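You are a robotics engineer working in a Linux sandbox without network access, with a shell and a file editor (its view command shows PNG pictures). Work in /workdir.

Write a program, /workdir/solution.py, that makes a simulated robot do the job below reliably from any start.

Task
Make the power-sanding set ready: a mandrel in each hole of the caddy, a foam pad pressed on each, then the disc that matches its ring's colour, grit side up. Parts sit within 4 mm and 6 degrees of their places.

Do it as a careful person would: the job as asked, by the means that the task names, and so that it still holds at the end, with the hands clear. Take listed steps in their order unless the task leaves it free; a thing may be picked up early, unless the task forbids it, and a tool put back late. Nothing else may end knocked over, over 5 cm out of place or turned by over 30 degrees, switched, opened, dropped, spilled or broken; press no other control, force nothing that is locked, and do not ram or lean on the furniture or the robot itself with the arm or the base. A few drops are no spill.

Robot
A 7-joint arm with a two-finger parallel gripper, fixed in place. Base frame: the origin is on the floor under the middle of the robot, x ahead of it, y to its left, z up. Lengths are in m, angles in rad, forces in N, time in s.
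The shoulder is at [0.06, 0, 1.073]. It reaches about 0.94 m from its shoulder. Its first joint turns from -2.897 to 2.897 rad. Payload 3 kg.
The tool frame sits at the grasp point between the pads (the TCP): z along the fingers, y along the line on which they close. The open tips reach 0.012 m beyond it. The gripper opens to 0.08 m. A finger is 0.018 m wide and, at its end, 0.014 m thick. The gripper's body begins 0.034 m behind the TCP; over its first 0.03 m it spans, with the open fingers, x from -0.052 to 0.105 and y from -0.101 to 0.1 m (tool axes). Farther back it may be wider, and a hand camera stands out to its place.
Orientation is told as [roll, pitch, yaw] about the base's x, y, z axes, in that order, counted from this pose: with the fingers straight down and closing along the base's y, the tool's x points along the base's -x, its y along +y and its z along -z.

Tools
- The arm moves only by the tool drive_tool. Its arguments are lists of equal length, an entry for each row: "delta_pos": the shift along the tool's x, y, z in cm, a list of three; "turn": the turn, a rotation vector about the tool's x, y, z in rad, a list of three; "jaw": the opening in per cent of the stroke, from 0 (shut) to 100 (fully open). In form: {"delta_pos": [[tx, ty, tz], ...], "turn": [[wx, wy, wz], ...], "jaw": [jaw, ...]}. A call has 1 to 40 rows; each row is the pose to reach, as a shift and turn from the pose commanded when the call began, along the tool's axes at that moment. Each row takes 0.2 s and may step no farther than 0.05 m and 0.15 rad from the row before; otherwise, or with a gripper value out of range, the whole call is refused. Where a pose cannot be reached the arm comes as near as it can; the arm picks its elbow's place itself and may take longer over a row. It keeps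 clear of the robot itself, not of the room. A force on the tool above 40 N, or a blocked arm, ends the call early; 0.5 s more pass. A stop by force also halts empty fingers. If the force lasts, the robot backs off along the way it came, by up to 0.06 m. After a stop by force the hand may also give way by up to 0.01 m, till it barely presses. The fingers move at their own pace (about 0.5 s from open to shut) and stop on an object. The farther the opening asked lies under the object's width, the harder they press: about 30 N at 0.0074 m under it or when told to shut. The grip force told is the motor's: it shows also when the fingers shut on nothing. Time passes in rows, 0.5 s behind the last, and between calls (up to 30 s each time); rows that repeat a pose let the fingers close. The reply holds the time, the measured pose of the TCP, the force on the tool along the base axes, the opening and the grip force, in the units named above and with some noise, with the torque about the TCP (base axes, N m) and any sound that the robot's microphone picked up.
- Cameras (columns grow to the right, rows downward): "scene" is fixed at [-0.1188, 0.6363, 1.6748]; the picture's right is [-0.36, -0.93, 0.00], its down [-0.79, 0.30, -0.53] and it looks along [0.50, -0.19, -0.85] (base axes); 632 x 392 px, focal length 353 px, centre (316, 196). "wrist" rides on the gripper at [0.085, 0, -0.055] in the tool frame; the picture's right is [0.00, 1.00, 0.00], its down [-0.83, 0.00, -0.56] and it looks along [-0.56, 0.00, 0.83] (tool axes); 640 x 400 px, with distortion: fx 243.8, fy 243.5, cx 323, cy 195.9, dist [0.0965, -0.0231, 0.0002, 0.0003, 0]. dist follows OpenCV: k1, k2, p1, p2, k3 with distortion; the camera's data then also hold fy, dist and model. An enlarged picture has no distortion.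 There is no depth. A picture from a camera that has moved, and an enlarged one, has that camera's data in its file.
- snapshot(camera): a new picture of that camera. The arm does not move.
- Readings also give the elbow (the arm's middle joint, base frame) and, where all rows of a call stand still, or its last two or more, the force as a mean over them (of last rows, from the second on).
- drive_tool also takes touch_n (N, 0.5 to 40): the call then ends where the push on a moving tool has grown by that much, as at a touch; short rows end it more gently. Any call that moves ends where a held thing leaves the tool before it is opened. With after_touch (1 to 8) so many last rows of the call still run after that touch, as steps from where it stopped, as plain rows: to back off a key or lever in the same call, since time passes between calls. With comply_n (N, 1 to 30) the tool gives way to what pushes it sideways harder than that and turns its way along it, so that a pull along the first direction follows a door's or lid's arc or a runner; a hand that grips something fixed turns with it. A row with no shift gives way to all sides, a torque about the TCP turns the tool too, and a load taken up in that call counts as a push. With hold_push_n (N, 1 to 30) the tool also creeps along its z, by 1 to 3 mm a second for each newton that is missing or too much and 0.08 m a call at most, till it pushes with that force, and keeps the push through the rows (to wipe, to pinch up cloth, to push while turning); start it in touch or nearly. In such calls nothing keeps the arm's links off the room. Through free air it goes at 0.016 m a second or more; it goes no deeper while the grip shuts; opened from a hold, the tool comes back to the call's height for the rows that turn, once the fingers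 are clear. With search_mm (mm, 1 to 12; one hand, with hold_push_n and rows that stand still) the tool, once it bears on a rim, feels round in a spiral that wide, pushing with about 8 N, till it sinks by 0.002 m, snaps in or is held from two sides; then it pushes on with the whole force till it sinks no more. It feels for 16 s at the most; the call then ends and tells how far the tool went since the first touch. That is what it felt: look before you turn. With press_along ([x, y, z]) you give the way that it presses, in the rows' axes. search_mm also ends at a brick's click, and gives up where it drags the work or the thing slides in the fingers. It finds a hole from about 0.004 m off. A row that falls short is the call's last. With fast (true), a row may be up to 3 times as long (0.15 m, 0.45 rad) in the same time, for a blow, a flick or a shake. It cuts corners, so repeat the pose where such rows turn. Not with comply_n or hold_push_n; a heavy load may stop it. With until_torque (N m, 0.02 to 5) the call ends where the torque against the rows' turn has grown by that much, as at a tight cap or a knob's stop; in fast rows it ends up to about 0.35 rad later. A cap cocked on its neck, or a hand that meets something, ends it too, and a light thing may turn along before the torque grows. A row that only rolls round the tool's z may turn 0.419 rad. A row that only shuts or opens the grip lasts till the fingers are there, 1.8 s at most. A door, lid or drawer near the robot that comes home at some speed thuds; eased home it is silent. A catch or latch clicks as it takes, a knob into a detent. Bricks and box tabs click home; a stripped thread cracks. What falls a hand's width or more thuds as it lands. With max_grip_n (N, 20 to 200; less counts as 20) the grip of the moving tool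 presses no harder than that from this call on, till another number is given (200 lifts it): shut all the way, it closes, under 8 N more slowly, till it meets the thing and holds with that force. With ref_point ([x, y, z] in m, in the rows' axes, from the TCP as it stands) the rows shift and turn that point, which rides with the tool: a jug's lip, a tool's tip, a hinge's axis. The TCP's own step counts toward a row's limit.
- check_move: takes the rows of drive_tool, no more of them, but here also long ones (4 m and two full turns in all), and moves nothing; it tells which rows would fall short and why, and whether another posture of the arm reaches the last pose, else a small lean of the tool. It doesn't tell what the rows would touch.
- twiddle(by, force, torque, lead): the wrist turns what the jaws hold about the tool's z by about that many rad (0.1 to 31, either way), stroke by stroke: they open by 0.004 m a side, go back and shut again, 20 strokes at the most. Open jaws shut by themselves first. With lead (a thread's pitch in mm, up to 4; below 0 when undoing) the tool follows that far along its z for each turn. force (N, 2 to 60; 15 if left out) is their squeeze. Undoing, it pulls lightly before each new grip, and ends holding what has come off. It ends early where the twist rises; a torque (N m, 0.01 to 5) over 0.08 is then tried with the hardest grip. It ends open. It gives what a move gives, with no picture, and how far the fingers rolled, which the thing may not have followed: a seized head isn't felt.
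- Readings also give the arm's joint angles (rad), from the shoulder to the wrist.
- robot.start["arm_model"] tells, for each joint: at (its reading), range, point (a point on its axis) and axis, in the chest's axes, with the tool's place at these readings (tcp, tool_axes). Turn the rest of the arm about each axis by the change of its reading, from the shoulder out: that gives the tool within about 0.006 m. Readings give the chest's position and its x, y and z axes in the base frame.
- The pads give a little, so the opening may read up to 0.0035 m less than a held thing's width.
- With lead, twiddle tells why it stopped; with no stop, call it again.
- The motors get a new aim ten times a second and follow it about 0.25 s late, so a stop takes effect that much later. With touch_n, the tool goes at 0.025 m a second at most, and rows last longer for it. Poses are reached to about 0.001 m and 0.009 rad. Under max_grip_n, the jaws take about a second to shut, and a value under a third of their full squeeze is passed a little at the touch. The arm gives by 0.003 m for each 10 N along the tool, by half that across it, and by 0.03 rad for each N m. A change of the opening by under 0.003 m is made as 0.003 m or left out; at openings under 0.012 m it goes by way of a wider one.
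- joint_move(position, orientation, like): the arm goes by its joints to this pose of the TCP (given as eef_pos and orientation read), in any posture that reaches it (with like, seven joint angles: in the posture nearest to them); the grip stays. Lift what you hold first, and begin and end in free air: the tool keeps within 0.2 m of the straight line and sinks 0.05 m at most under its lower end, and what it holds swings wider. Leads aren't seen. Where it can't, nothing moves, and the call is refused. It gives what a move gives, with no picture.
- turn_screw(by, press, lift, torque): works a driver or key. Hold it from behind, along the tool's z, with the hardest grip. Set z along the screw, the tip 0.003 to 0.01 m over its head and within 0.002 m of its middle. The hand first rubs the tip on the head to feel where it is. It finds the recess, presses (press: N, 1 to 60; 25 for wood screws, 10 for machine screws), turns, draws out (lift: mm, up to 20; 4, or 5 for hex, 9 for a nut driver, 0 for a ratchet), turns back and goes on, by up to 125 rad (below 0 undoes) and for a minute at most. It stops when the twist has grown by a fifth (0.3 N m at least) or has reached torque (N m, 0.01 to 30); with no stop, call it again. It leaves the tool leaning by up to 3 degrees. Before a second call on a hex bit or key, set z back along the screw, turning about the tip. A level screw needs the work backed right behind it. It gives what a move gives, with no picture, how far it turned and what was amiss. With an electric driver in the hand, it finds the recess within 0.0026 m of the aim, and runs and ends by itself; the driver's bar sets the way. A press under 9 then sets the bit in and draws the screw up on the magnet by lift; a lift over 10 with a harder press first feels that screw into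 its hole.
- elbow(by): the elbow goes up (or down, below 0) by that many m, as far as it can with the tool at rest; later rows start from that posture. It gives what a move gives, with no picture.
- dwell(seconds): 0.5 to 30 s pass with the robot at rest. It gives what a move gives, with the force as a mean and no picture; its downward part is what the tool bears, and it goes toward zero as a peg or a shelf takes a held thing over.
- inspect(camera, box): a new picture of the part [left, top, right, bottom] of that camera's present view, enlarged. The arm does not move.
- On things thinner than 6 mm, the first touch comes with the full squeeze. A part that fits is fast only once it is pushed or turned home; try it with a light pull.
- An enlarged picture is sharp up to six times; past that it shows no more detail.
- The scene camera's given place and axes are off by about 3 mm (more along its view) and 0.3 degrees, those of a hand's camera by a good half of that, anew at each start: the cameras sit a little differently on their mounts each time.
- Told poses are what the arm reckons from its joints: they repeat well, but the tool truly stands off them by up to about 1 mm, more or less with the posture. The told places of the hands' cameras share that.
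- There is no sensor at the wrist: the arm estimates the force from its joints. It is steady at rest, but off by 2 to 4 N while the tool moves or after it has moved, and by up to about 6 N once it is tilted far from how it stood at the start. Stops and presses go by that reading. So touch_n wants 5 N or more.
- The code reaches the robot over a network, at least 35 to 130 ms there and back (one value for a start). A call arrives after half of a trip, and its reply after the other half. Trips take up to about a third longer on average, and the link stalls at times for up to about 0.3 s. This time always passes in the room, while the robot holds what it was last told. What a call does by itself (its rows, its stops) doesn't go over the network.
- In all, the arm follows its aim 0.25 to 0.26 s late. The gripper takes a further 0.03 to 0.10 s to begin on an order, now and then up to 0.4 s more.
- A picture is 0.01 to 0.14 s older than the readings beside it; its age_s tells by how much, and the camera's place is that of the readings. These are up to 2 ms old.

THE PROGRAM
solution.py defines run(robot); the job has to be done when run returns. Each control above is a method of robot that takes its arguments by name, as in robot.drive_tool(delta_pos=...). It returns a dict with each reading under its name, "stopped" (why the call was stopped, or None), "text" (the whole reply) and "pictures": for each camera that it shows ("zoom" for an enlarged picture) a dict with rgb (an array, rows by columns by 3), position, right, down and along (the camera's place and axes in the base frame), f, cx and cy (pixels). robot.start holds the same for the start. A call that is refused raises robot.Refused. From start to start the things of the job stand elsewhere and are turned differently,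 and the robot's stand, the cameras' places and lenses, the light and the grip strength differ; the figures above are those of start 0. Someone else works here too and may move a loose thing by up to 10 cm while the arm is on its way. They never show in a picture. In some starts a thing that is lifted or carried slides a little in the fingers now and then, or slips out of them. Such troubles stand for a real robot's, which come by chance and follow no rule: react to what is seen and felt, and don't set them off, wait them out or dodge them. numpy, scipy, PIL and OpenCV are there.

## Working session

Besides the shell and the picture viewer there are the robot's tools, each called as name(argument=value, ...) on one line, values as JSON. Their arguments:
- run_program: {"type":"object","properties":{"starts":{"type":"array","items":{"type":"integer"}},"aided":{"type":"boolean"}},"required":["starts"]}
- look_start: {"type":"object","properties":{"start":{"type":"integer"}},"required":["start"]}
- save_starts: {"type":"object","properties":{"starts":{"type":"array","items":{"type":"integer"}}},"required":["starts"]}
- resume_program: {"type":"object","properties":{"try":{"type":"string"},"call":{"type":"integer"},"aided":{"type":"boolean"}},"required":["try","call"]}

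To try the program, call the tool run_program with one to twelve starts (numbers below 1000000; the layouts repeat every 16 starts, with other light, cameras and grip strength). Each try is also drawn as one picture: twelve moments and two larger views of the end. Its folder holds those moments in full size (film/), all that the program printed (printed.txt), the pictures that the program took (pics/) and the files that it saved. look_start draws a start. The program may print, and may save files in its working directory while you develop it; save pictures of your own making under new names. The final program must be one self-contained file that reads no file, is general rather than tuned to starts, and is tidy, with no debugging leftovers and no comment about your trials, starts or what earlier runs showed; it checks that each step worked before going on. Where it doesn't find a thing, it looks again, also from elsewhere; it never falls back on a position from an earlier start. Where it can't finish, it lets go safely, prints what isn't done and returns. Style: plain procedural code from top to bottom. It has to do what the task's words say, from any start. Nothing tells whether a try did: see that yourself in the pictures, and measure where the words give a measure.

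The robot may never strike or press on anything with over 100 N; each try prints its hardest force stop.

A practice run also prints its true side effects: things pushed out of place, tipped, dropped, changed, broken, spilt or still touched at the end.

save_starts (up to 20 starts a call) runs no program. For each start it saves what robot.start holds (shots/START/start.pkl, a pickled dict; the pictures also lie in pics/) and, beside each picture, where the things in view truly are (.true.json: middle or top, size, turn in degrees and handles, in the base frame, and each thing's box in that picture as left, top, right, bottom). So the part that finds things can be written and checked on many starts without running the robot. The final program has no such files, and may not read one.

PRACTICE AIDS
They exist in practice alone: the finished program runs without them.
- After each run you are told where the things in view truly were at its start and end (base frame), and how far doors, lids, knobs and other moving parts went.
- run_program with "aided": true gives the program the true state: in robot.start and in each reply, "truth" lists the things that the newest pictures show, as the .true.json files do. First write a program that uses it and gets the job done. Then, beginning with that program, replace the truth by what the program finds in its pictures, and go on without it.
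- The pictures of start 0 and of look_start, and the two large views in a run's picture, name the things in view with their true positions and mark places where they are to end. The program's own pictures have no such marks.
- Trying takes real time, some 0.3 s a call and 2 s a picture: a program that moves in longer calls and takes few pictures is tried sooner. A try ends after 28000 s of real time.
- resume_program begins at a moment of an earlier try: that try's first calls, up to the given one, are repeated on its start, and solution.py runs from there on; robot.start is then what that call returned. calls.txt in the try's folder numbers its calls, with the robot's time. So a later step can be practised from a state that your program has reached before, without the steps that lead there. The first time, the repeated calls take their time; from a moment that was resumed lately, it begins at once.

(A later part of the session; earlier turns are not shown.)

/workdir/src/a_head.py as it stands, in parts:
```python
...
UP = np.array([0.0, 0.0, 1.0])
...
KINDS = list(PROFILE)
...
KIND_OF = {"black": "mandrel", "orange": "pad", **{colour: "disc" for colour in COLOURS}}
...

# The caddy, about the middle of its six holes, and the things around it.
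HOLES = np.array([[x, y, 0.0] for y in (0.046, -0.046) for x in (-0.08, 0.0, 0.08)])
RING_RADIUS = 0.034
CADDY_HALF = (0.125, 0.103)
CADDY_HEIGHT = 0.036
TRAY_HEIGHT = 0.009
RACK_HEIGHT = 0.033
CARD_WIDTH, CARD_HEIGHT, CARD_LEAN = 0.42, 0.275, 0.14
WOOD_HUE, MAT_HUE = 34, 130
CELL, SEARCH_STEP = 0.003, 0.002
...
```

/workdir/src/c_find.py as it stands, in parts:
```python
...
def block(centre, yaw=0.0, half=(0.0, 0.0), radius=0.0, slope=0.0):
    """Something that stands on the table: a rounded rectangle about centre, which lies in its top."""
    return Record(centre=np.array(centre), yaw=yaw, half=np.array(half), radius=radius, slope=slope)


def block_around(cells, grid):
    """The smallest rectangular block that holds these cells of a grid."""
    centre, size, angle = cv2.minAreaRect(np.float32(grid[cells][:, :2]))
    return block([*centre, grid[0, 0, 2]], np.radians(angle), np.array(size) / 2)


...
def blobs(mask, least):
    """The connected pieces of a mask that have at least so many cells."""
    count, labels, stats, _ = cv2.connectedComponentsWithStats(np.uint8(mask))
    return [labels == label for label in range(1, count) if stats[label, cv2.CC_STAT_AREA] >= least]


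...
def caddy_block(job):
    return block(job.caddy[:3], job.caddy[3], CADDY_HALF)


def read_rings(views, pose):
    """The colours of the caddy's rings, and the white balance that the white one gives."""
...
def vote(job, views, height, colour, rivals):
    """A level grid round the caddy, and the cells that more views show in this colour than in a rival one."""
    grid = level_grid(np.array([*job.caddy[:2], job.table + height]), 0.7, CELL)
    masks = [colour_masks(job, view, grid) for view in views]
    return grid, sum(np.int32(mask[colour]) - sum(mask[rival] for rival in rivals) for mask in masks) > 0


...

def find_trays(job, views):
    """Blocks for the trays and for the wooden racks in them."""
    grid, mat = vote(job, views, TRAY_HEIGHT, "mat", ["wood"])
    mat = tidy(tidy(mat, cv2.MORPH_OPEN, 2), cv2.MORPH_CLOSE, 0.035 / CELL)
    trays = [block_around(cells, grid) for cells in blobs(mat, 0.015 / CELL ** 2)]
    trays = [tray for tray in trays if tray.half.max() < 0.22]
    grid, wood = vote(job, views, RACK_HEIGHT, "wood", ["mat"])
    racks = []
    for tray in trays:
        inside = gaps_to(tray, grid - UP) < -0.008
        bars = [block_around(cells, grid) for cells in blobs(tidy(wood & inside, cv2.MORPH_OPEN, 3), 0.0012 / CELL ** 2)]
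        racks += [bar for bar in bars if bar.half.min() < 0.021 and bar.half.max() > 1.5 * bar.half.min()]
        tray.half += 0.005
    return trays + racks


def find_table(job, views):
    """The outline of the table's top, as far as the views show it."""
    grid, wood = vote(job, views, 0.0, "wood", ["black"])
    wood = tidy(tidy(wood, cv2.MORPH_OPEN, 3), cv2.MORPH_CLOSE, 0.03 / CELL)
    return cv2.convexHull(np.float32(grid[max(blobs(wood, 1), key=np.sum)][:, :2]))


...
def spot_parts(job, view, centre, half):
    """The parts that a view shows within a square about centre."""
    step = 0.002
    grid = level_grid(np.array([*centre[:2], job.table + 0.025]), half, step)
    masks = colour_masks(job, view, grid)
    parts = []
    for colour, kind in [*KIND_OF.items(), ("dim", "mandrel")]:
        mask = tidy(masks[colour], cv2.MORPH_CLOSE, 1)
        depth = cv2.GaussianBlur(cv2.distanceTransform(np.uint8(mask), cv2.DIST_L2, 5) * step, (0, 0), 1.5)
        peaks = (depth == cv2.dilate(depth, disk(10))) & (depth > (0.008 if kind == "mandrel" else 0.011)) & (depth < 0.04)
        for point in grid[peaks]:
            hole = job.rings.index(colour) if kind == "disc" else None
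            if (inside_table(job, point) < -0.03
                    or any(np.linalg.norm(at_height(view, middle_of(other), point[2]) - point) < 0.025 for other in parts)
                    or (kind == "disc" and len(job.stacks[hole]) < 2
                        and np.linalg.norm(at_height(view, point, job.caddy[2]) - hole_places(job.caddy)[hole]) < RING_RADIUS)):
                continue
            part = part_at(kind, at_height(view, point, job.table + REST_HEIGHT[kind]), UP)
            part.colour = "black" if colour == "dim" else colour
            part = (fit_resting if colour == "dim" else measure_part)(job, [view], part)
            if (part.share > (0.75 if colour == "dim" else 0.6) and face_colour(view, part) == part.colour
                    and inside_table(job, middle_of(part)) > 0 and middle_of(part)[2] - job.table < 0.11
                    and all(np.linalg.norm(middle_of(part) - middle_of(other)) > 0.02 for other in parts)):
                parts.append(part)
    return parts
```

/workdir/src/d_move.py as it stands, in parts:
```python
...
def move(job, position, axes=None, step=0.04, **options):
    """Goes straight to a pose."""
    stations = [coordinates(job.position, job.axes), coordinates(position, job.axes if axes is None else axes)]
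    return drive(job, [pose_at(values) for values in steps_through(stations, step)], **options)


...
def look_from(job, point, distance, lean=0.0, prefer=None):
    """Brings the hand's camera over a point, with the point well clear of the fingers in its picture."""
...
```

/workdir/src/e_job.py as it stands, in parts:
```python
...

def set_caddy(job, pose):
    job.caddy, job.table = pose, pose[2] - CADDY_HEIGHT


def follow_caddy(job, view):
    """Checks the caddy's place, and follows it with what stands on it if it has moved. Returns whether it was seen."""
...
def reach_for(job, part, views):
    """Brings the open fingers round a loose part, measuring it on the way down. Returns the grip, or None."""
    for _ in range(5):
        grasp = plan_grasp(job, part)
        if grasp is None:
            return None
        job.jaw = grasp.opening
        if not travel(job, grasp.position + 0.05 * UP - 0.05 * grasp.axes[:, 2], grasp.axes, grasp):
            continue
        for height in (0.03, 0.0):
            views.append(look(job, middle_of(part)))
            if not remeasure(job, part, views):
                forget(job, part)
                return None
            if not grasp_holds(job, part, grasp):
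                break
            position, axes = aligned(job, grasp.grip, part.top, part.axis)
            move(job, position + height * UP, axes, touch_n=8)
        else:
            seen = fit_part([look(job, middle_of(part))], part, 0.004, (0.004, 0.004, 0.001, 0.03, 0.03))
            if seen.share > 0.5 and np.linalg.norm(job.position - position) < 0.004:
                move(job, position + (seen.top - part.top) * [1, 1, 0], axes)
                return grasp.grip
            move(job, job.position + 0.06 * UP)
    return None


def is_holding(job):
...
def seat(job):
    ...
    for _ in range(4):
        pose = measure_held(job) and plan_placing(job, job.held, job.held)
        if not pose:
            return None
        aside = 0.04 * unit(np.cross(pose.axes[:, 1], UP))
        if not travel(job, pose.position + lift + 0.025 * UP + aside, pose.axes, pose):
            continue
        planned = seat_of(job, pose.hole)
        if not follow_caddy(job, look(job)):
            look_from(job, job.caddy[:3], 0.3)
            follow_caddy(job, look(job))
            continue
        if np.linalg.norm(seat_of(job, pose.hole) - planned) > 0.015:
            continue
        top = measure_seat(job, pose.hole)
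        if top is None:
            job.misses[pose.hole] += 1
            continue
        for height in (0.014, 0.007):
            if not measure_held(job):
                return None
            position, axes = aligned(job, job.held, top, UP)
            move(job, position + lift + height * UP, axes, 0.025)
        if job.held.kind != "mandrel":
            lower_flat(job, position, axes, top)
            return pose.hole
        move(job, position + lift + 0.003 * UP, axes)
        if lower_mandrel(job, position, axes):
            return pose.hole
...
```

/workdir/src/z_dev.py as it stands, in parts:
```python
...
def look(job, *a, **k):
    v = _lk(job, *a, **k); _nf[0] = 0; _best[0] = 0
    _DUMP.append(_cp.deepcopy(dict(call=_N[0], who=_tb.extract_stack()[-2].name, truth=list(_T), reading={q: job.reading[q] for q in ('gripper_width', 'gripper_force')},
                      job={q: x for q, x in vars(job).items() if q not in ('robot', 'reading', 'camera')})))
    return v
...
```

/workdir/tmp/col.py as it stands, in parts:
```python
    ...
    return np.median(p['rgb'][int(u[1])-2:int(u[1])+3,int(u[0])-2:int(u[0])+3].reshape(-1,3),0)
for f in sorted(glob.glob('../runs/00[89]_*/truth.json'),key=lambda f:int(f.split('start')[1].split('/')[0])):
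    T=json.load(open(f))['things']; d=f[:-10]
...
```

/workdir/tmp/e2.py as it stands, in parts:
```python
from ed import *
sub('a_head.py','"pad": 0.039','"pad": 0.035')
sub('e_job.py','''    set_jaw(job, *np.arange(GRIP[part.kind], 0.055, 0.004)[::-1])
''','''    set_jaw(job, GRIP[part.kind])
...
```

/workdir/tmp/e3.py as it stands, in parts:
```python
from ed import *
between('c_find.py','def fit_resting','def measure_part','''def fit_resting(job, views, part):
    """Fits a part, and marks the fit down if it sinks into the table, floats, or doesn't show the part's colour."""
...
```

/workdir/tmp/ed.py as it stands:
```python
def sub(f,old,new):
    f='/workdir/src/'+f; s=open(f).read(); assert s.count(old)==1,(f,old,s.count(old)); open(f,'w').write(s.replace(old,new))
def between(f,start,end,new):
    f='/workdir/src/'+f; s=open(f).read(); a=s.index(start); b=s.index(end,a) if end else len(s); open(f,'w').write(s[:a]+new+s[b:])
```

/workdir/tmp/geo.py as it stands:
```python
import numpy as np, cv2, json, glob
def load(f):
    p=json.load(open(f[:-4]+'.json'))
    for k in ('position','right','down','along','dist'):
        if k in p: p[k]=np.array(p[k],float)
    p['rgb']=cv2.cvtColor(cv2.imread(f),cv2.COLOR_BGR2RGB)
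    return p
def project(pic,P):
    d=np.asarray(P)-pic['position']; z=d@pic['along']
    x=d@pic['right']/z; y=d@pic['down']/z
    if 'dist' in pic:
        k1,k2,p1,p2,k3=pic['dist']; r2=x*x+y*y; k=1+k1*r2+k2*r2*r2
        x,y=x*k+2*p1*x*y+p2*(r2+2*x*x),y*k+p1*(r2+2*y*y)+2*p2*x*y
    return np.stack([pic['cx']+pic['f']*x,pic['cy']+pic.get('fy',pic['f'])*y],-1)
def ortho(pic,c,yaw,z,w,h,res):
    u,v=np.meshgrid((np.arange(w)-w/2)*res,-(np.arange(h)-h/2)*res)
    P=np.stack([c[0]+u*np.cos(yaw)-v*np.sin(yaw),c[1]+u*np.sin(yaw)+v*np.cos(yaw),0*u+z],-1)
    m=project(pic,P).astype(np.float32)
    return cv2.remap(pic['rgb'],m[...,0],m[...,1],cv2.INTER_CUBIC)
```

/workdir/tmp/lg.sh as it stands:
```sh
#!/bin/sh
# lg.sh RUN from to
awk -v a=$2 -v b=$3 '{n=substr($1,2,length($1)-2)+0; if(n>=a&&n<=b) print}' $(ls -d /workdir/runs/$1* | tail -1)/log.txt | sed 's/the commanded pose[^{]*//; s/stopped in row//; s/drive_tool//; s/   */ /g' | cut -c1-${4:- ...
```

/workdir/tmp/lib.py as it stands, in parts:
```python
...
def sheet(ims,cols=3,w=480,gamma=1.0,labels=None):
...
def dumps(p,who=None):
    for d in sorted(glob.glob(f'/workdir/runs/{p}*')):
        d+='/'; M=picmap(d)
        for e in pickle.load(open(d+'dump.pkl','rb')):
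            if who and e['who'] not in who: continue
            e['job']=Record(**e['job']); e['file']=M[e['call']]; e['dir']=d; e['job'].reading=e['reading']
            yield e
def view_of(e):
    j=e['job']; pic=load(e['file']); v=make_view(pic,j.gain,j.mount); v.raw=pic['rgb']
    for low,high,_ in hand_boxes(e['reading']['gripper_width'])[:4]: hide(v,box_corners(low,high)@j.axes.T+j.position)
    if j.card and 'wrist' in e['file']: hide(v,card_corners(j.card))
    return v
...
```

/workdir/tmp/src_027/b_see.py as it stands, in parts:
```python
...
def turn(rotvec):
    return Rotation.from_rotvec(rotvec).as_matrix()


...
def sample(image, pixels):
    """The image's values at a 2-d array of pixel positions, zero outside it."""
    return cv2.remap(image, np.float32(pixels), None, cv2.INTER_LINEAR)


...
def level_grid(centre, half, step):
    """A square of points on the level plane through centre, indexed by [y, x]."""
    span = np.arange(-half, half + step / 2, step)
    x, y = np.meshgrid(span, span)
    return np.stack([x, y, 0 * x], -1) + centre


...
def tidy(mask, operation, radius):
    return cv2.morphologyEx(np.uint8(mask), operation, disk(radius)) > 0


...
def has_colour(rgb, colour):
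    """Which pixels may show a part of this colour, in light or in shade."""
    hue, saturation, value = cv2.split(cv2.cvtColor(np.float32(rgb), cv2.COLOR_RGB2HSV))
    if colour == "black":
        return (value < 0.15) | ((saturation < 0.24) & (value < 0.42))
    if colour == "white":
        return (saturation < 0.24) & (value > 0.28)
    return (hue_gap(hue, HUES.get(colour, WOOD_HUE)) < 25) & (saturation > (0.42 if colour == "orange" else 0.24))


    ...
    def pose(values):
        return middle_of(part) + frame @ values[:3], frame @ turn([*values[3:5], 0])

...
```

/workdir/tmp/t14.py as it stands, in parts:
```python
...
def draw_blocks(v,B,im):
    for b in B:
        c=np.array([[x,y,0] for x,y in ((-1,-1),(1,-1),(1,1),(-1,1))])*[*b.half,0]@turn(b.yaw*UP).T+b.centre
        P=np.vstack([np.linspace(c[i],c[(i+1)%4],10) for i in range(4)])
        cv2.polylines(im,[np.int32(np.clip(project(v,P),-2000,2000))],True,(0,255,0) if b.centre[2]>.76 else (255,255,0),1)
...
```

```bash
cd /workdir; cat tmp/lib.py tmp/t12.py tmp/t14.py tmp/pc.py tmp/acc.py; ls runs | tail -30; df -h . | tail -1
```

```text
import sys,glob,json,pickle,time
exec(''.join(open(f).read() for f in sorted(glob.glob('/workdir/src/[a-y]_*.py'))))
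from geo import load
def truths():
    for f in sorted(glob.glob('/workdir/runs/00[89]_*/truth.json'),key=lambda f:int(f.split('start')[1].split('/')[0])):
        yield f[:-10],json.load(open(f))['things']
def true_pose(T):
    c=[t for t in T if t['name']=='mandrel caddy'][0]; y=np.radians(c['yaw'])
    return np.array([*(np.array(c['centre'])+0.008*heading(y+np.pi/2)+[0,0,.018]),y])
np.set_printoptions(precision=2,suppress=True,linewidth=170)
import os
def rundir(p): return sorted(glob.glob(f'/workdir/runs/{p}*'))[-1]+'/'
def picmap(d):
    calls=[int(l.split()[0]) for l in open(d+'calls.txt') if l.split()[-1] in('snapshot','inspect')]
    fs=sorted([f for f in glob.glob(d+'pics/*.png') if not os.path.basename(f).startswith('000_')],key=lambda f:int(os.path.basename(f).split('_')[0]))
    return dict(zip(calls,fs))
def sheet(ims,cols=3,w=480,gamma=1.0,labels=None):
    ims=[cv2.resize(i,(w,int(w*i.shape[0]/i.shape[1])),interpolation=cv2.INTER_AREA) for i in ims]
    if labels:
        for i,l in zip(ims,labels): cv2.putText(i,str(l),(3,15),0,0.5,(255,255,0),1)
    while len(ims)%cols: ims.append(ims[0]*0)
    rows=[]
    for k in range(0,len(ims),cols):
        h=max(i.shape[0] for i in ims[k:k+cols]); rows.append(np.hstack([cv2.copyMakeBorder(i,0,h-i.shape[0],0,0,0) for i in ims[k:k+cols]]))
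    cv2.imwrite('/workdir/tmp/a.png',(255*(np.vstack(rows)[...,::-1]/255)**gamma).astype(np.uint8))
def dumps(p,who=None):
    for d in sorted(glob.glob(f'/workdir/runs/{p}*')):
        d+='/'; M=picmap(d)
        for e in pickle.load(open(d+'dump.pkl','rb')):
            if who and e['who'] not in who: continue
            e['job']=Record(**e['job']); e['file']=M[e['call']]; e['dir']=d; e['job'].reading=e['reading']
            yield e
def view_of(e):
    j=e['job']; pic=load(e['file']); v=make_view(pic,j.gain,j.mount); v.raw=pic['rgb']
    for low,high,_ in hand_boxes(e['reading']['gripper_width'])[:4]: hide(v,box_corners(low,high)@j.axes.T+j.position)
    if j.card and 'wrist' in e['file']: hide(v,card_corners(j.card))
    return v
def dots(v,P,W,im,col=(0,255,0),r=14):
    for p,w in zip(project(v,P),W):
        if w>0: cv2.circle(im,tuple(np.int32(np.clip(p,-999,3000)*16)),r,col,-1,cv2.LINE_AA,4)
_fe=fit_edges; LAST={}
def fit_edges(views,model,*a):
    r=_fe(views,model,*a); LAST.update(model=model,values=r[0]); return r
def overlay(v,gamma=.6):
    im=(255*(v.raw/255)**gamma).astype(np.uint8); P,D,W=LAST['model'](LAST['values'],v); dots(v,P,W,im); return im
def overlay2(v,centre,half=.036,gamma=.5,z=3):
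    P,D,W=LAST['model'](LAST['values'],v); px=project(v,P); n=unit(project(v,P+1e-4*D)-px)[:,::-1]*[1,-1]
    size=v.focal[0]/np.linalg.norm(v.eye-centre); gap,con=nearest_edges(v,px,n,max(2,.0004*size))
    ok=np.clip((con-.02)/.04,0,1)*np.clip(2-np.abs(gap)/max(.8,.0002*size),0,1)
    im=cv2.resize((255*(v.raw/255)**gamma).astype(np.uint8),None,fx=z,fy=z,interpolation=cv2.INTER_CUBIC)
    for p,w,o in zip(px,W,ok):
        if w>0: cv2.circle(im,tuple(np.int32(np.clip(p*z+(z-1)/2,-999,9000))),2 if w>.5 else 1,(0,255,0) if o>.5 else (255,0,0),-1)
    c=np.int32(project(v,centre)*z); r=int(half*size*z); im=cv2.copyMakeBorder(im,r,r,r,r,0)
    return im[c[1]:c[1]+2*r,c[0]:c[0]+2*r].copy()
from lib import *
from multiprocessing import Pool
cv2.setNumThreads(1)
TR={'mandrel': 'sanding mandrel', 'pad': 'foam pad', 'disc': 'abrasive disc'}
def one(d):
    E=list(dumps(os.path.basename(d))); E=[e for e in E if e['dir']==d+'/']
    k=[i for i,e in enumerate(E) if e['who']=='fit_one'][0]
    job=E[k]['job']; T=[]
    for e in E[:k]:
        for t in e['truth']:
            if not any(np.linalg.norm(np.array(t['centre'])-u['centre'])<.005 for u in T): T.append(t)
    job.loose=[]; t0=time.process_time(); out=[]
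    for e in E[k-5:k]: v=view_of(e); take_stock(job,v,v.eye,.4)
    errs=[]
    for name in TR.values():
        n=sum(t['name']==name for t in T)
        for p in sorted([p for p in job.loose if TR[p.kind]==name and min(np.linalg.norm((p.top-t['centre'])[:2]) for t in T if t['name']==name)>.06],key=lambda p:-p.share)[:6-n]: p.extra=1
    cen=lambda p:p.top-p.axis*(.0235 if p.kind=='mandrel' else THICKNESS[p.kind]/2)
    for p in job.loose:
        t=min([t for t in T if t['name']==TR[p.kind]],key=lambda t:np.linalg.norm(cen(p)-t['centre'])); e=np.linalg.norm(cen(p)-t['centre']); tl=np.degrees(angle_between(p.axis,UP))
        if hasattr(p,'extra') and p.share>.75 and tl<20: continue
        if e>0.02: out.append('F %s %s t%.0f s%.2f e%.0f'%(p.colour,np.int32(middle_of(p)*1e3),tl,p.share,e*1e3))
        else: errs.append((e*1e3,abs(tl-t['tilt'])))
    for t in T:
        L=[p for p in job.loose if TR[p.kind]==t['name']]
        if t['name'] in TR.values() and min([np.linalg.norm(cen(p)-t['centre']) for p in L]+[1])>0.02: out.append('MISSED %s %s %s'%(t['name'],t['centre'],t['tilt']))
    return '%s n=%d t=%.0f max %s med %s %s'%(d[-12:],len(T),time.process_time()-t0,np.max(errs,0).round(),np.median(errs,0).round(),'; '.join(out))
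D=[d for p in sys.argv[1:] for d in sorted(glob.glob('/workdir/runs/%s*'%p)) if not d.endswith('024_start5')]
for r in Pool(os.cpu_count()).map(one,D): print(r)
from lib import *
def draw_blocks(v,B,im):
    for b in B:
        c=np.array([[x,y,0] for x,y in ((-1,-1),(1,-1),(1,1),(-1,1))])*[*b.half,0]@turn(b.yaw*UP).T+b.centre
        P=np.vstack([np.linspace(c[i],c[(i+1)%4],10) for i in range(4)])
        cv2.polylines(im,[np.int32(np.clip(project(v,P),-2000,2000))],True,(0,255,0) if b.centre[2]>.76 else (255,255,0),1)
if __name__=='__main__':
    ims=[];L=[]
    for d in sys.argv[1:]:
      for dd in sorted(glob.glob('/workdir/runs/'+d+'*')):
        E=[e for e in dumps(os.path.basename(dd)) if e['dir']==dd+'/']; job=E[-1]['job']
        R=[b for b in job.trays if b.centre[2]>.76]; c=np.mean([b.centre for b in R or job.trays],0)
        e=min([e for e in E if 'wrist' in e['file'] and e['call']>30],key=lambda e:np.linalg.norm(e['job'].position+e['job'].axes@[.085,0,-.055]-c-[0,0,.25]))
        v=view_of(e); im=v.raw.copy(); draw_blocks(v,job.trays,im); ims.append(im); L.append(dd[-7:])
        print(dd[-11:],[np.int32(b.half*2e3).tolist() for b in job.trays])
    sheet(ims,3,520,.8,L)
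from lib import *
# pc.py RUN cols width gamma call call ...   (nearest earlier picture of each call)
d=rundir(sys.argv[1]); M=picmap(d)
ns=[max(k for k in M if k<=int(a)) for a in sys.argv[5:]]
sheet([load(M[n])['rgb'] for n in ns],int(sys.argv[2]),int(sys.argv[3]),float(sys.argv[4]),ns); print(ns)
import re,sys,glob,numpy as np
np.set_printoptions(precision=2,suppress=True)
for run in sys.argv[1:]:
    D={}
    for f in sorted(glob.glob(f'/workdir/runs/{run}*/log.txt')):
        kind=None; first=False
        for l in open(f):
            m=re.search(r'plan_grasp (\w+)',l)
            if m: kind=m[1]; first=True
            m=re.search(r'is_seated\s+(\w+) hole (\d) share (\S+) off (\[.*?\]) tilt (\S+)',l)
            if m and first and float(m[3])>.6:
                first=False; o=eval(m[4]); D.setdefault(kind,[]).append([np.hypot(*o[:2]),abs(o[2]),float(m[5])])
    for k,v in D.items(): print(run,k,len(v),'xy/z/tilt p50',np.percentile(v,50,axis=0),'p90',np.percentile(v,90,axis=0),'max',np.max(v,axis=0))
024_start6
024_start7
025_start12
026_start102
026_start109
026_start110
026_start111
026_start113
026_start120
026_start4
026_start5
027_start113
027_start120
027_start207
027_start4
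028_start207
029_start4
030_start120
030_start13
030_start207
030_start8
031_start120
032_start207
033_start207
034_start1
034_start2
034_start3
034_start5
034_start6
034_start9
/dev/vda        252G  5.8G   76G   8% /
```

View /workdir/start0/pics/000_scene.png

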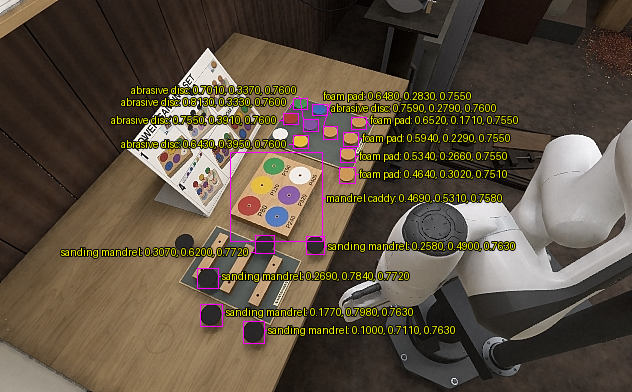

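```bash
cd /workdir/tmp; cp -r ../src src_034; cat > e1.py <<'EOF'
from ed import *
sub('a_head.py','''CADDY_HALF = (0.125, 0.103)
CADDY_HEIGHT = 0.036
TRAY_HEIGHT = 0.009
RACK_HEIGHT = 0.033
''','''CADDY_MIDDLE, CADDY_HALF, CADDY_HEIGHT = (0.0, -0.008, 0.0), (0.125, 0.095), 0.036
TRAY_HEIGHT = 0.009
BAR_PITCH, BAR_HALF, BAR_HEIGHT = 0.085, (0.015, 0.071), 0.033
''')
sub('a_head.py','# The caddy, about the middle of its six holes, and the things around it.','# The caddy, about the middle of its six holes and with the red ring\'s row first, and the things around it.')
sub('c_find.py','''    centre, size, angle = cv2.minAreaRect(np.float32(grid[cells][:, :2]))
    return block([*centre, grid[0, 0, 2]], np.radians(angle), np.array(size) / 2)
''','''    centre, size, angle = cv2.minAreaRect(np.float32(grid[cells][:, :2]))
    return block([*centre, grid[0, 0, 2]], np.radians(angle + 90 * (size[0] < size[1])), np.sort(size)[::-1] / 2)
''')
sub('c_find.py','"""The smallest rectangular block that holds these cells of a grid."""','"""The smallest rectangular block that holds these cells of a grid, with its x along its length."""')
sub('c_find.py','block(job.caddy[:3], job.caddy[3], CADDY_HALF)','block(job.caddy[:3] + turn(job.caddy[3] * UP) @ CADDY_MIDDLE, job.caddy[3], CADDY_HALF)')
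between('c_find.py','def find_trays','def find_table','''def find_rack(grid, wood, tray):
    """The three wooden bars of the mandrels' rack, if a tray holds them."""
    def score(middle):
        return sample(wood, (middle + cells - grid[0, 0])[..., :2] / CELL).mean()

    frame = turn(tray.yaw * UP)
    bars = np.outer([-BAR_PITCH, 0, BAR_PITCH], frame[:, 0])
    cells = bars[:, None] + (level_grid(np.zeros(3), 1, 0.125) * [*BAR_HALF, 0]).reshape(-1, 3) @ frame.T
    middle = max(level_grid(np.array([*tray.centre[:2], grid[0, 0, 2]]), 0.012, 0.002).reshape(-1, 3), key=score)
    print(np.int32(tray.half*2e3), round(score(middle),2), np.int32((middle-tray.centre)@frame*1e3)[:2], end='; ')
    return [block(middle + bar, tray.yaw, BAR_HALF) for bar in bars] if score(middle) > 0.5 else []


def find_trays(job, views):
    """Blocks for the trays and for the rack in one of them."""
    grid, mat = vote(job, views, TRAY_HEIGHT, "mat", ["wood"])
    mat = tidy(tidy(mat, cv2.MORPH_OPEN, 2), cv2.MORPH_CLOSE, 0.035 / CELL)
    trays = [block_around(cells, grid) for cells in blobs(mat, 0.015 / CELL ** 2)]
    trays = [block(tray.centre, tray.yaw, tray.half + 0.005) for tray in trays if tray.half[0] < 0.22]
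    grid, wood = vote(job, views, BAR_HEIGHT, "wood", ["mat"])
    return trays + [bar for tray in trays for bar in find_rack(grid, np.float32(wood), tray)]


''')
sub('e_job.py','''    set_caddy(job, pose)
    job.mount = mount
    job.rings, gain = read_rings(views, pose)
''','''    if read_rings(views, pose)[0].index("red") > 2:
        pose[3] += np.pi
    set_caddy(job, pose)
    job.mount = mount
    job.rings, gain = read_rings(views, pose)
''')
EOF
python3 e1.py
cat > t15.py <<'EOF'
from t14 import *
ims=[];L=[]
for d in sys.argv[1:]:
  for dd in sorted(glob.glob('/workdir/runs/'+d+'*')):
    if not os.path.exists(dd+'/dump.pkl'): continue
    E=[e for e in dumps(os.path.basename(dd)) if e['dir']==dd+'/']
    k=[i for i,e in enumerate(E) if e['who']=='fit_one']
    if not k: continue
    k=k[0]; job=E[k]['job']
    if job.rings.index('red')>2: job.caddy[3]+=np.pi
    print(dd[-12:],end=' '); job.trays=find_trays(job,[view_of(e) for e in E[k-5:k]]); print(len(job.trays))
    R=[b for b in job.trays if b.centre[2]>.76]; c=np.mean([b.centre for b in R or job.trays],0)
    e=min([e for e in E if 'wrist' in e['file'] and e['call']>30],key=lambda e:np.linalg.norm(e['job'].position+e['job'].axes@[.085,0,-.055]-c-[0,0,.25]))
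    v=view_of(e); im=v.raw.copy(); draw_blocks(v,job.trays+[caddy_block(job)],im); ims.append(im); L.append(dd[-7:])
sheet(ims[-12:],4,400,.8,L[-12:])
EOF
python3 t15.py 023 024 025 026 030 034
```

```text
Traceback (most recent call last):
  File "/workdir/tmp/t15.py", line 6, in <module>
    E=[e for e in dumps(os.path.basename(dd)) if e['dir']==dd+'/']
                  ~~~~~^^^^^^^^^^^^^^^^^^^^^^
  File "/workdir/tmp/lib.py", line 29, in dumps
    for e in pickle.load(open(d+'dump.pkl','rb')):
             ~~~~~~~~~~~^^^^^^^^^^^^^^^^^^^^^^^^^
EOFError: Ran out of input
```

```bash
cd /workdir/tmp; ls -la ../runs/02[0-6]*/dump.pkl | awk '{print $5,$9}' | sed 's/..\/runs\///; s/.dump.pkl//' | tr '\n' ';'; for f in $(find ../runs -name dump.pkl -size 0); do rm $f; done; python3 t15.py 023 024 025 026 030 034
```

```text
0 023_start0;0 023_start1;0 023_start8;0 023_start9;1774553 024_start10;1944369 024_start11;1813711 024_start12;1830103 024_start3;1928025 024_start4;2070765 024_start5;1786367 024_start6;1754836 024_start7;1836823 026_start102;1920006 026_start109;1795645 026_start110;1898072 026_start111;2222641 026_start113;2752478 026_start120;2476922 026_start4;1777620 026_start5;/024_start10 [315 245] 0.2 [-16   0]; [277 186] 0.87 [5 0]; 5
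/024_start11 [316 246] 0.17 [-16   0]; [275 186] 0.71 [4 1]; 5
/024_start12 [317 248] 0.21 [-16   0]; [279 188] 0.78 [5 2]; 5
s/024_start3 [317 247] 0.15 [-16   0]; [275 188] 0.93 [5 2]; 5
s/024_start4 [317 247] 0.23 [-16   0]; [276 188] 0.81 [5 2]; 5
s/024_start5 [316 247] 0.12 [-16   0]; [276 188] 0.68 [5 3]; 5
s/024_start6 [317 247] 0.22 [-16   0]; [278 188] 0.73 [5 0]; 5
s/024_start7 [313 245] 0.19 [-16   0]; [277 188] 0.84 [5 0]; 5
026_start102 [317 247] 0.22 [-16   0]; [278 187] 0.72 [4 1]; 5
026_start109 [317 245] 0.16 [-16   0]; [275 188] 0.94 [5 0]; 5
026_start110 [315 246] 0.07 [12 12]; [277 186] 0.8 [-6  0]; 5
026_start111 [313 247] 0.19 [12 -6]; [277 188] 0.8 [-5 -2]; 5
026_start113 [317 247] 0.09 [-16   0]; [277 186] 0.9 [ 4 -1]; 5
026_start120 [315 247] 0.12 [-16   0]; [275 188] 0.95 [4 1]; 5
s/026_start4 [317 247] 0.23 [-16   0]; [277 187] 0.81 [5 2]; 5
s/026_start5 [316 249] 0.12 [-16   0]; [276 188] 0.66 [4 1]; 5
030_start120 [315 247] 0.12 [-16   0]; [278 187] 0.95 [5 0]; 5
/030_start13 [315 247] 0.17 [-16   0]; [277 186] 0.96 [4 1]; 5
030_start207 [315 249] 0.19 [12 -8]; [279 188] 0.81 [-5 -2]; 5
s/030_start8 [315 247] 0.12 [-16   0]; [277 186] 0.93 [4 1]; 5
s/034_start1 [315 247] 0.1 [-16   0]; [277 188] 0.92 [4 1]; 5
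s/034_start2 [317 247] 0.14 [-16   0]; [275 188] 0.75 [5 2]; 5
s/034_start3 [315 247] 0.14 [-16   0]; [275 186] 0.92 [5 2]; 5
s/034_start5 [317 249] 0.12 [-16   0]; [278 188] 0.69 [5 3]; 5
s/034_start6 [317 247] 0.22 [-16   0]; [278 189] 0.74 [5 2]; 5
s/034_start9 [315 245] 0.15 [-9  7]; [277 188] 0.92 [5 0]; 5
```

View /workdir/tmp/a.png

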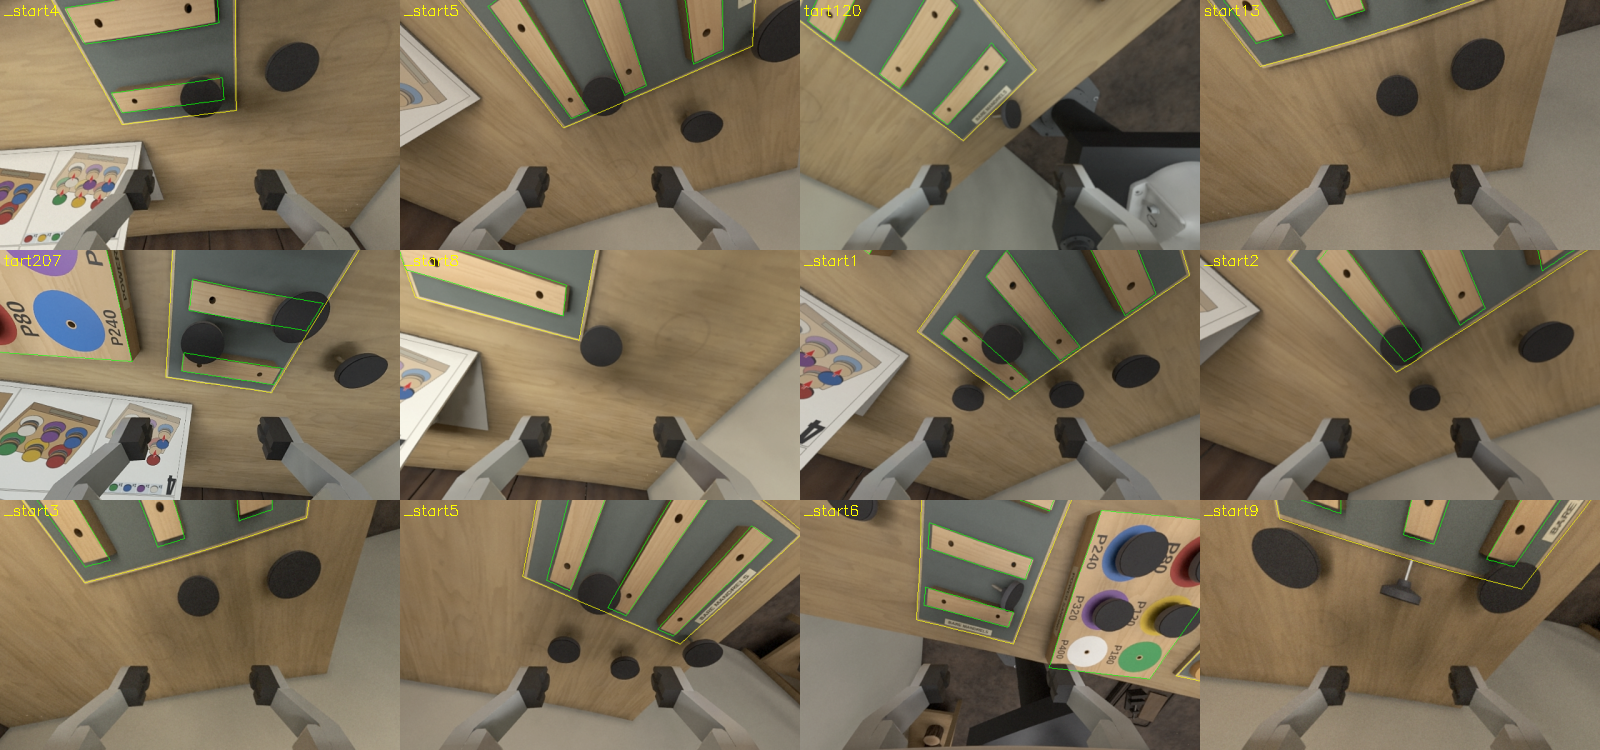

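```bash
cd /workdir/tmp; cat > e2.py <<'EOF'
from ed import *
sub('c_find.py','''    print(np.int32(tray.half*2e3), round(score(middle),2), np.int32((middle-tray.centre)@frame*1e3)[:2], end='; ')
''','')
sub('c_find.py','score(middle) > 0.5 else','score(middle) > 0.45 else')
sub('b_see.py','(0.42 if colour == "orange" else 0.24)','(0.48 if colour == "orange" else 0.24)')
sub('c_find.py','''    for colour, kind in [*KIND_OF.items(), ("dim", "mandrel")]:
        mask''','''    for colour, kind in [*KIND_OF.items(), ("dim", "mandrel")]:
        hole = job.rings.index(colour) if kind == "disc" else None
        if all(len(stack) > KINDS.index(kind) for stack in (job.stacks if hole is None else [job.stacks[hole]])):
            continue
        mask''')
sub('c_find.py','''            hole = job.rings.index(colour) if kind == "disc" else None
            if (inside_table''','''            if (inside_table''')
sub('e_job.py','''        if not follow_caddy(job, look(job)):
            look_from(job, job.caddy[:3], 0.3)
            follow_caddy(job, look(job))
            continue
        if np.linalg''','''        follow_caddy(job, look(job))
        if np.linalg''')
sub('e_job.py','''            job.misses[pose.hole] += 1
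            continue
''','''            job.misses[pose.hole] += 1
            look_from(job, job.caddy[:3], 0.3)
            follow_caddy(job, look(job))
            continue
''')
sub('e_job.py','''                return grasp.grip
            move(job, job.position + 0.06 * UP)
''','''                return grasp.grip
            if seen.share > 0.5:
                job.out_of_reach.append(grasp)
            move(job, job.position + 0.06 * UP)
''')
EOF
python3 e2.py; python3 t12.py 024 026 030 034 2>&1 | cut -c1-230
```

```text
/024_start10 n=16 t=8 max [13. 14.] med [4. 2.] F black [234 720 771] t34 s0.81 e25; MISSED sanding mandrel [0.229, 0.713, 0.772] 0
/024_start11 n=16 t=7 max [ 6. 15.] med [4. 1.] F black [202 698 776] t34 s0.97 e21; F black [302 173 771] t112 s0.65 e373; F orange [489  43 771] t14 s0.80 e21; MISSED foam pad [0.488, 0.037, 0.752] 14; MISSED sanding mandrel [0.
/024_start12 n=16 t=6 max [11.  5.] med [4. 2.] 
s/024_start3 n=18 t=7 max [10. 12.] med [5. 2.] F black [272 825 776] t75 s0.86 e31; MISSED sanding mandrel [0.266, 0.814, 0.772] 0
s/024_start4 n=16 t=5 max [13. 17.] med [6. 3.] 
s/024_start6 n=16 t=5 max [12.  5.] med [4. 2.] F black [305 769 772] t33 s0.96 e159; F black [167 880 747] t62 s0.89 e50
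s/024_start7 n=16 t=9 max [12. 20.] med [2. 2.] F black [321 783 775] t2 s0.85 e195; F black [152 435 765] t97 s0.60 e37; F black [331 799 749] t58 s0.90 e226; F black [111 370 794] t106 s0.65 e77; F black [307 163 764] t109 s0.63
026_start102 n=16 t=5 max [14.  5.] med [3. 2.] F black [162 864 770] t30 s0.95 e21; F black [169 879 747] t62 s0.92 e50; MISSED sanding mandrel [0.16, 0.854, 0.763] 0
026_start109 n=16 t=5 max [10.  5.] med [5. 2.] 
026_start110 n=17 t=7 max [13. 33.] med [6. 3.] 
026_start111 n=16 t=7 max [11. 13.] med [7. 3.] F white [875 575 773] t46 s0.83 e873
026_start113 n=16 t=7 max [11. 22.] med [5. 3.] F black [124 343 759] t110 s0.69 e111
026_start120 n=16 t=10 max [12. 17.] med [7. 2.] F black [514 686 764] t46 s0.90 e182; F black [ 887 -296  761] t131 s0.70 e843
s/026_start4 n=16 t=6 max [12. 17.] med [6. 3.] 
s/026_start5 n=16 t=8 max [14.  5.] med [6. 2.] F black [133 340 759] t111 s0.74 e149; F black [ 756 -256  784] t131 s0.63 e894
030_start120 n=16 t=11 max [20. 17.] med [6. 3.] F black [513 685 766] t58 s0.89 e178
/030_start13 n=18 t=6 max [19. 37.] med [6. 2.] 
030_start207 n=16 t=8 max [13. 13.] med [6. 3.] 
s/030_start8 n=17 t=8 max [9. 5.] med [5. 2.] F orange [738 -92 733] t1 s0.92 e21; MISSED foam pad [0.732, -0.088, 0.753] 18
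s/034_start1 n=16 t=9 max [15. 30.] med [5. 3.] F black [128 343 763] t110 s0.70 e109
s/034_start2 n=17 t=7 max [12. 16.] med [6. 3.] F black [438 603 774] t46 s0.94 e26; MISSED sanding mandrel [0.44, 0.593, 0.772] 0
s/034_start3 n=18 t=8 max [11. 12.] med [5. 3.] 
s/034_start5 n=16 t=8 max [8. 6.] med [6. 2.] F black [238 576 811] t3 s0.75 e21; F orange [654 -81 732] t4 s0.89 e20; F black [134 341 762] t108 s0.70 e148; F black [ 735 -260  774] t106 s0.68 e875; MISSED foam pad [0.651, -0.075
s/034_start6 n=16 t=5 max [13.  5.] med [4. 2.] 
s/034_start9 n=17 t=5 max [17. 34.] med [6. 3.] MISSED sanding mandrel [0.228, 0.682, 0.757] 67
```

```bash
cd /workdir/tmp; ./lg.sh 034_start6 555 600; ./lg.sh 034_start3 615 700
```

```text
[555] remeasure True orange 1 views share 0.95 at [411.3, 245.4, 760.7] tilt 0.3 ERR [0.2, 0.4, -0.3] truetilt 0
[555] plan_grasp pad orange at [411.3, 245.4, 760.7] tilt 0.3 -> lean 0 yaw 138 gap 1.9 stretch 0.357 cost 1.22
[558] remeasure True orange 2 views share 0.96 at [411.3, 245.4, 760.9] tilt 0.1 ERR [0.3, 0.4, -0.1] truetilt 0
[560] remeasure True orange 3 views share 0.96 at [411.3, 245.5, 760.9] tilt 0.1 ERR [0.3, 0.4, -0.1] truetilt 0
[563] reach_for True share 0.83 q [0.7, 0.4, -0.1, 2.6, 0.1, 0.2, -2.5]
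[567] measure_held True share 0.91 top [0.5, -0.0, 1.0] axis [1.2, 0.1] w 36.6 f 10 ERR [0.5, 0.5, -0.2] truetilt 0
[570] follow_caddy True share 0.99 moved 0.8
[571] measure_seat hole 1 [0.1, 0.4, 0.1]
[572] measure_held True share 0.91 top [0.6, 0.1, 0.9] axis [1.2, 0.1] w 36.6 f 10 ERR [0.4, 0.3, 0.0] truetilt 1
[574] measure_held True share 0.94 top [0.9, 0.0, 0.8] axis [1.1, 0.2] w 36.6 f 9 ERR [0.9, 0.7, -0.0] truetilt 1
[576] lower_flat off [0.2, 0.6, -0.2]
[577] STOP 1: the force on the tool passed its limit at 40 N (the readings are from after the stop); the c {} [0.2723, 0.4777, 0.8114] 0.0423
[579] is_seated BIAS pad -0.88 -0.49 -0.27 aim 0.71 -0.52 -0.31 lean 1
[579] is_seated True hole 1 share 0.92 off [-0.5, 0.9, -0.6] tilt 1.3 ERR [0.0, 0.7, -0.8] truetilt 0
[585] stay ['hold_push_n', 'press_along'] F [-0.3, -1.9, 14.8] z 0.8229
[588] press True
[589] is_seated True hole 1 share 0.90 off [-0.3, 1.3, -0.1] tilt 0.9 ERR [0.3, 1.2, -0.3] truetilt 0
[593] remeasure True orange 1 views share 0.97 at [486.2, 181.9, 760.9] tilt 0.6 ERR [0.1, 0.9, -0.1] truetilt 0
[593] plan_grasp pad orange at [486.2, 181.9, 760.9] tilt 0.6 -> lean 10 yaw 52 gap 2.4 stretch 0.372 cost 1.17
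[596] remeasure True orange 2 views share 0.97 at [486.1, 181.8, 760.5] tilt 0.3 ERR [0.1, 0.8, -0.5] truetilt 0
[598] remeasure True orange 3 views share 0.89 at [486.0, 181.1, 760.7] tilt 1.0 ERR [0.1, 0.2, -0.3] truetilt 0
[616] plan_grasp pad orange at [429.3, 506.3, 802.0] tilt 43.5 -> lean 26 yaw 59 gap 0.4 stretch 0.572 cost 4.61
[619] remeasure True orange 6 views share 0.79 at [429.1, 506.7, 801.3] tilt 43.1 ERR [0.8, -0.1, -1.1] truetilt 44
[621] remeasure True orange 7 views share 0.78 at [429.1, 506.8, 800.9] tilt 43.0 ERR [0.8, 0.0, -1.5] truetilt 44
[622] STOP 1: the force on the tool changed by as much as was asked; {} [0.4298, 0.5063, 0.8234] 0.068
[624] plan_grasp pad orange at [429.1, 506.8, 800.9] tilt 43.0 -> lean 26 yaw 59 gap 0.3 stretch 0.572 cost 4.72
[627] remeasure True orange 8 views share 0.80 at [429.1, 506.7, 801.1] tilt 43.1 ERR [0.8, -0.0, -1.3] truetilt 44
[629] remeasure True orange 9 views share 0.78 at [429.0, 506.7, 800.9] tilt 42.9 ERR [0.7, -0.1, -1.5] truetilt 44
[630] STOP 1: the force on the tool changed by as much as was asked; {} [0.4293, 0.507, 0.8227] 0.068
[632] plan_grasp pad orange at [429.0, 506.7, 800.9] tilt 42.9 -> lean 26 yaw 59 gap 0.1 stretch 0.572 cost 4.79
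[635] remeasure True orange 10 views share 0.77 at [429.0, 506.7, 800.9] tilt 42.9 ERR [0.7, -0.1, -1.5] truetilt 44
[637] remeasure True orange 11 views share 0.80 at [429.1, 506.6, 801.4] tilt 43.1 ERR [0.7, -0.2, -1.0] truetilt 44
[638] STOP 1: the force on the tool changed by as much as was asked; {} [0.43, 0.5058, 0.8236] 0.068
[640] reach_for False share 0.87 q [1.3, 0.6, -0.4, 1.8, -0.1, 1.0, -0.9]
[644] remeasure True orange 1 views share 0.83 at [429.1, 506.1, 802.7] tilt 43.6 ERR [0.8, -0.7, 0.4] truetilt 44
[644] plan_grasp pad orange at [429.1, 506.1, 802.7] tilt 43.6 -> lean 26 yaw 59 gap 0.7 stretch 0.573 cost 4.20
[647] remeasure True orange 2 views share 0.82 at [429.1, 506.1, 802.7] tilt 43.5 ERR [0.8, -0.6, 0.4] truetilt 44
[649] remeasure True orange 3 views share 0.79 at [429.1, 506.5, 801.3] tilt 43.0 ERR [0.8, -0.3, -1.1] truetilt 44
[650] STOP 1: the force on the tool changed by as much as was asked; {} [0.4296, 0.506, 0.8236] 0.068
[652] plan_grasp pad orange at [429.1, 506.5, 801.3] tilt 43.0 -> lean 26 yaw 59 gap 0.5 stretch 0.572 cost 4.48
[655] remeasure True orange 4 views share 0.81 at [429.3, 506.1, 801.9] tilt 43.3 ERR [0.9, -0.6, -0.5] truetilt 44
[657] remeasure True orange 5 views share 0.84 at [429.3, 506.0, 802.6] tilt 43.7 ERR [1.0, -0.8, 0.3] truetilt 44
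[658] STOP 1: the force on the tool changed by as much as was asked; {} [0.4298, 0.5057, 0.8235] 0.068
[660] plan_grasp pad orange at [429.3, 506.0, 802.6] tilt 43.7 -> lean 26 yaw 59 gap 0.6 stretch 0.573 cost 4.33
[663] remeasure True orange 6 views share 0.81 at [429.2, 506.4, 801.8] tilt 43.3 ERR [0.8, -0.4, -0.5] truetilt 44
[665] remeasure True orange 7 views share 0.82 at [429.2, 506.4, 801.9] tilt 43.3 ERR [0.9, -0.4, -0.5] truetilt 44
[666] STOP 1: the force on the tool changed by as much as was asked; {} [0.4304, 0.5062, 0.8241] 0.068
[668] plan_grasp pad orange at [429.2, 506.4, 801.9] tilt 43.3 -> lean 26 yaw 59 gap 0.5 stretch 0.573 cost 4.47
[671] remeasure True orange 8 views share 0.80 at [429.1, 506.6, 801.4] tilt 43.1 ERR [0.8, -0.1, -1.0] truetilt 44
[673] remeasure True orange 9 views share 0.81 at [429.1, 506.6, 801.8] tilt 43.2 ERR [0.8, -0.2, -0.6] truetilt 44
[674] STOP 1: the force on the tool changed by as much as was asked; {} [0.4293, 0.5069, 0.8217] 0.068
[676] plan_grasp pad orange at [429.1, 506.6, 801.8] tilt 43.2 -> lean 26 yaw 59 gap 0.5 stretch 0.573 cost 4.45
[679] remeasure True orange 10 views share 0.82 at [429.2, 506.4, 802.1] tilt 43.3 ERR [0.9, -0.4, -0.3] truetilt 44
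[681] remeasure True orange 11 views share 0.81 at [429.2, 506.5, 801.8] tilt 43.2 ERR [0.9, -0.3, -0.6] truetilt 44
[682] STOP 1: the force on the tool changed by as much as was asked; {} [0.4295, 0.5055, 0.8222] 0.068
[684] reach_for False share 0.88 q [1.3, 0.6, -0.3, 1.8, -0.1, 1.0, -0.9]
[688] remeasure True orange 1 views share 0.82 at [429.2, 505.9, 802.6] tilt 43.5 ERR [0.9, -0.8, 0.3] truetilt 44
[688] plan_grasp pad orange at [429.2, 505.9, 802.6] tilt 43.5 -> lean 26 yaw 59 gap 0.7 stretch 0.573 cost 4.23
[691] remeasure True orange 2 views share 0.77 at [429.2, 506.7, 801.2] tilt 43.0 ERR [0.9, -0.1, -1.2] truetilt 44
[693] remeasure True orange 3 views share 0.79 at [429.2, 506.5, 801.9] tilt 43.3 ERR [0.8, -0.2, -0.5] truetilt 44
[694] STOP 1: the force on the tool changed by as much as was asked; {} [0.4294, 0.5062, 0.8226] 0.068
[696] plan_grasp pad orange at [429.2, 506.5, 801.9] tilt 43.3 -> lean 26 yaw 59 gap 0.5 stretch 0.574 cost 4.45
[699] remeasure True orange 4 views share 0.83 at [429.1, 506.1, 802.6] tilt 43.5 ERR [0.8, -0.7, 0.2] truetilt 44
```

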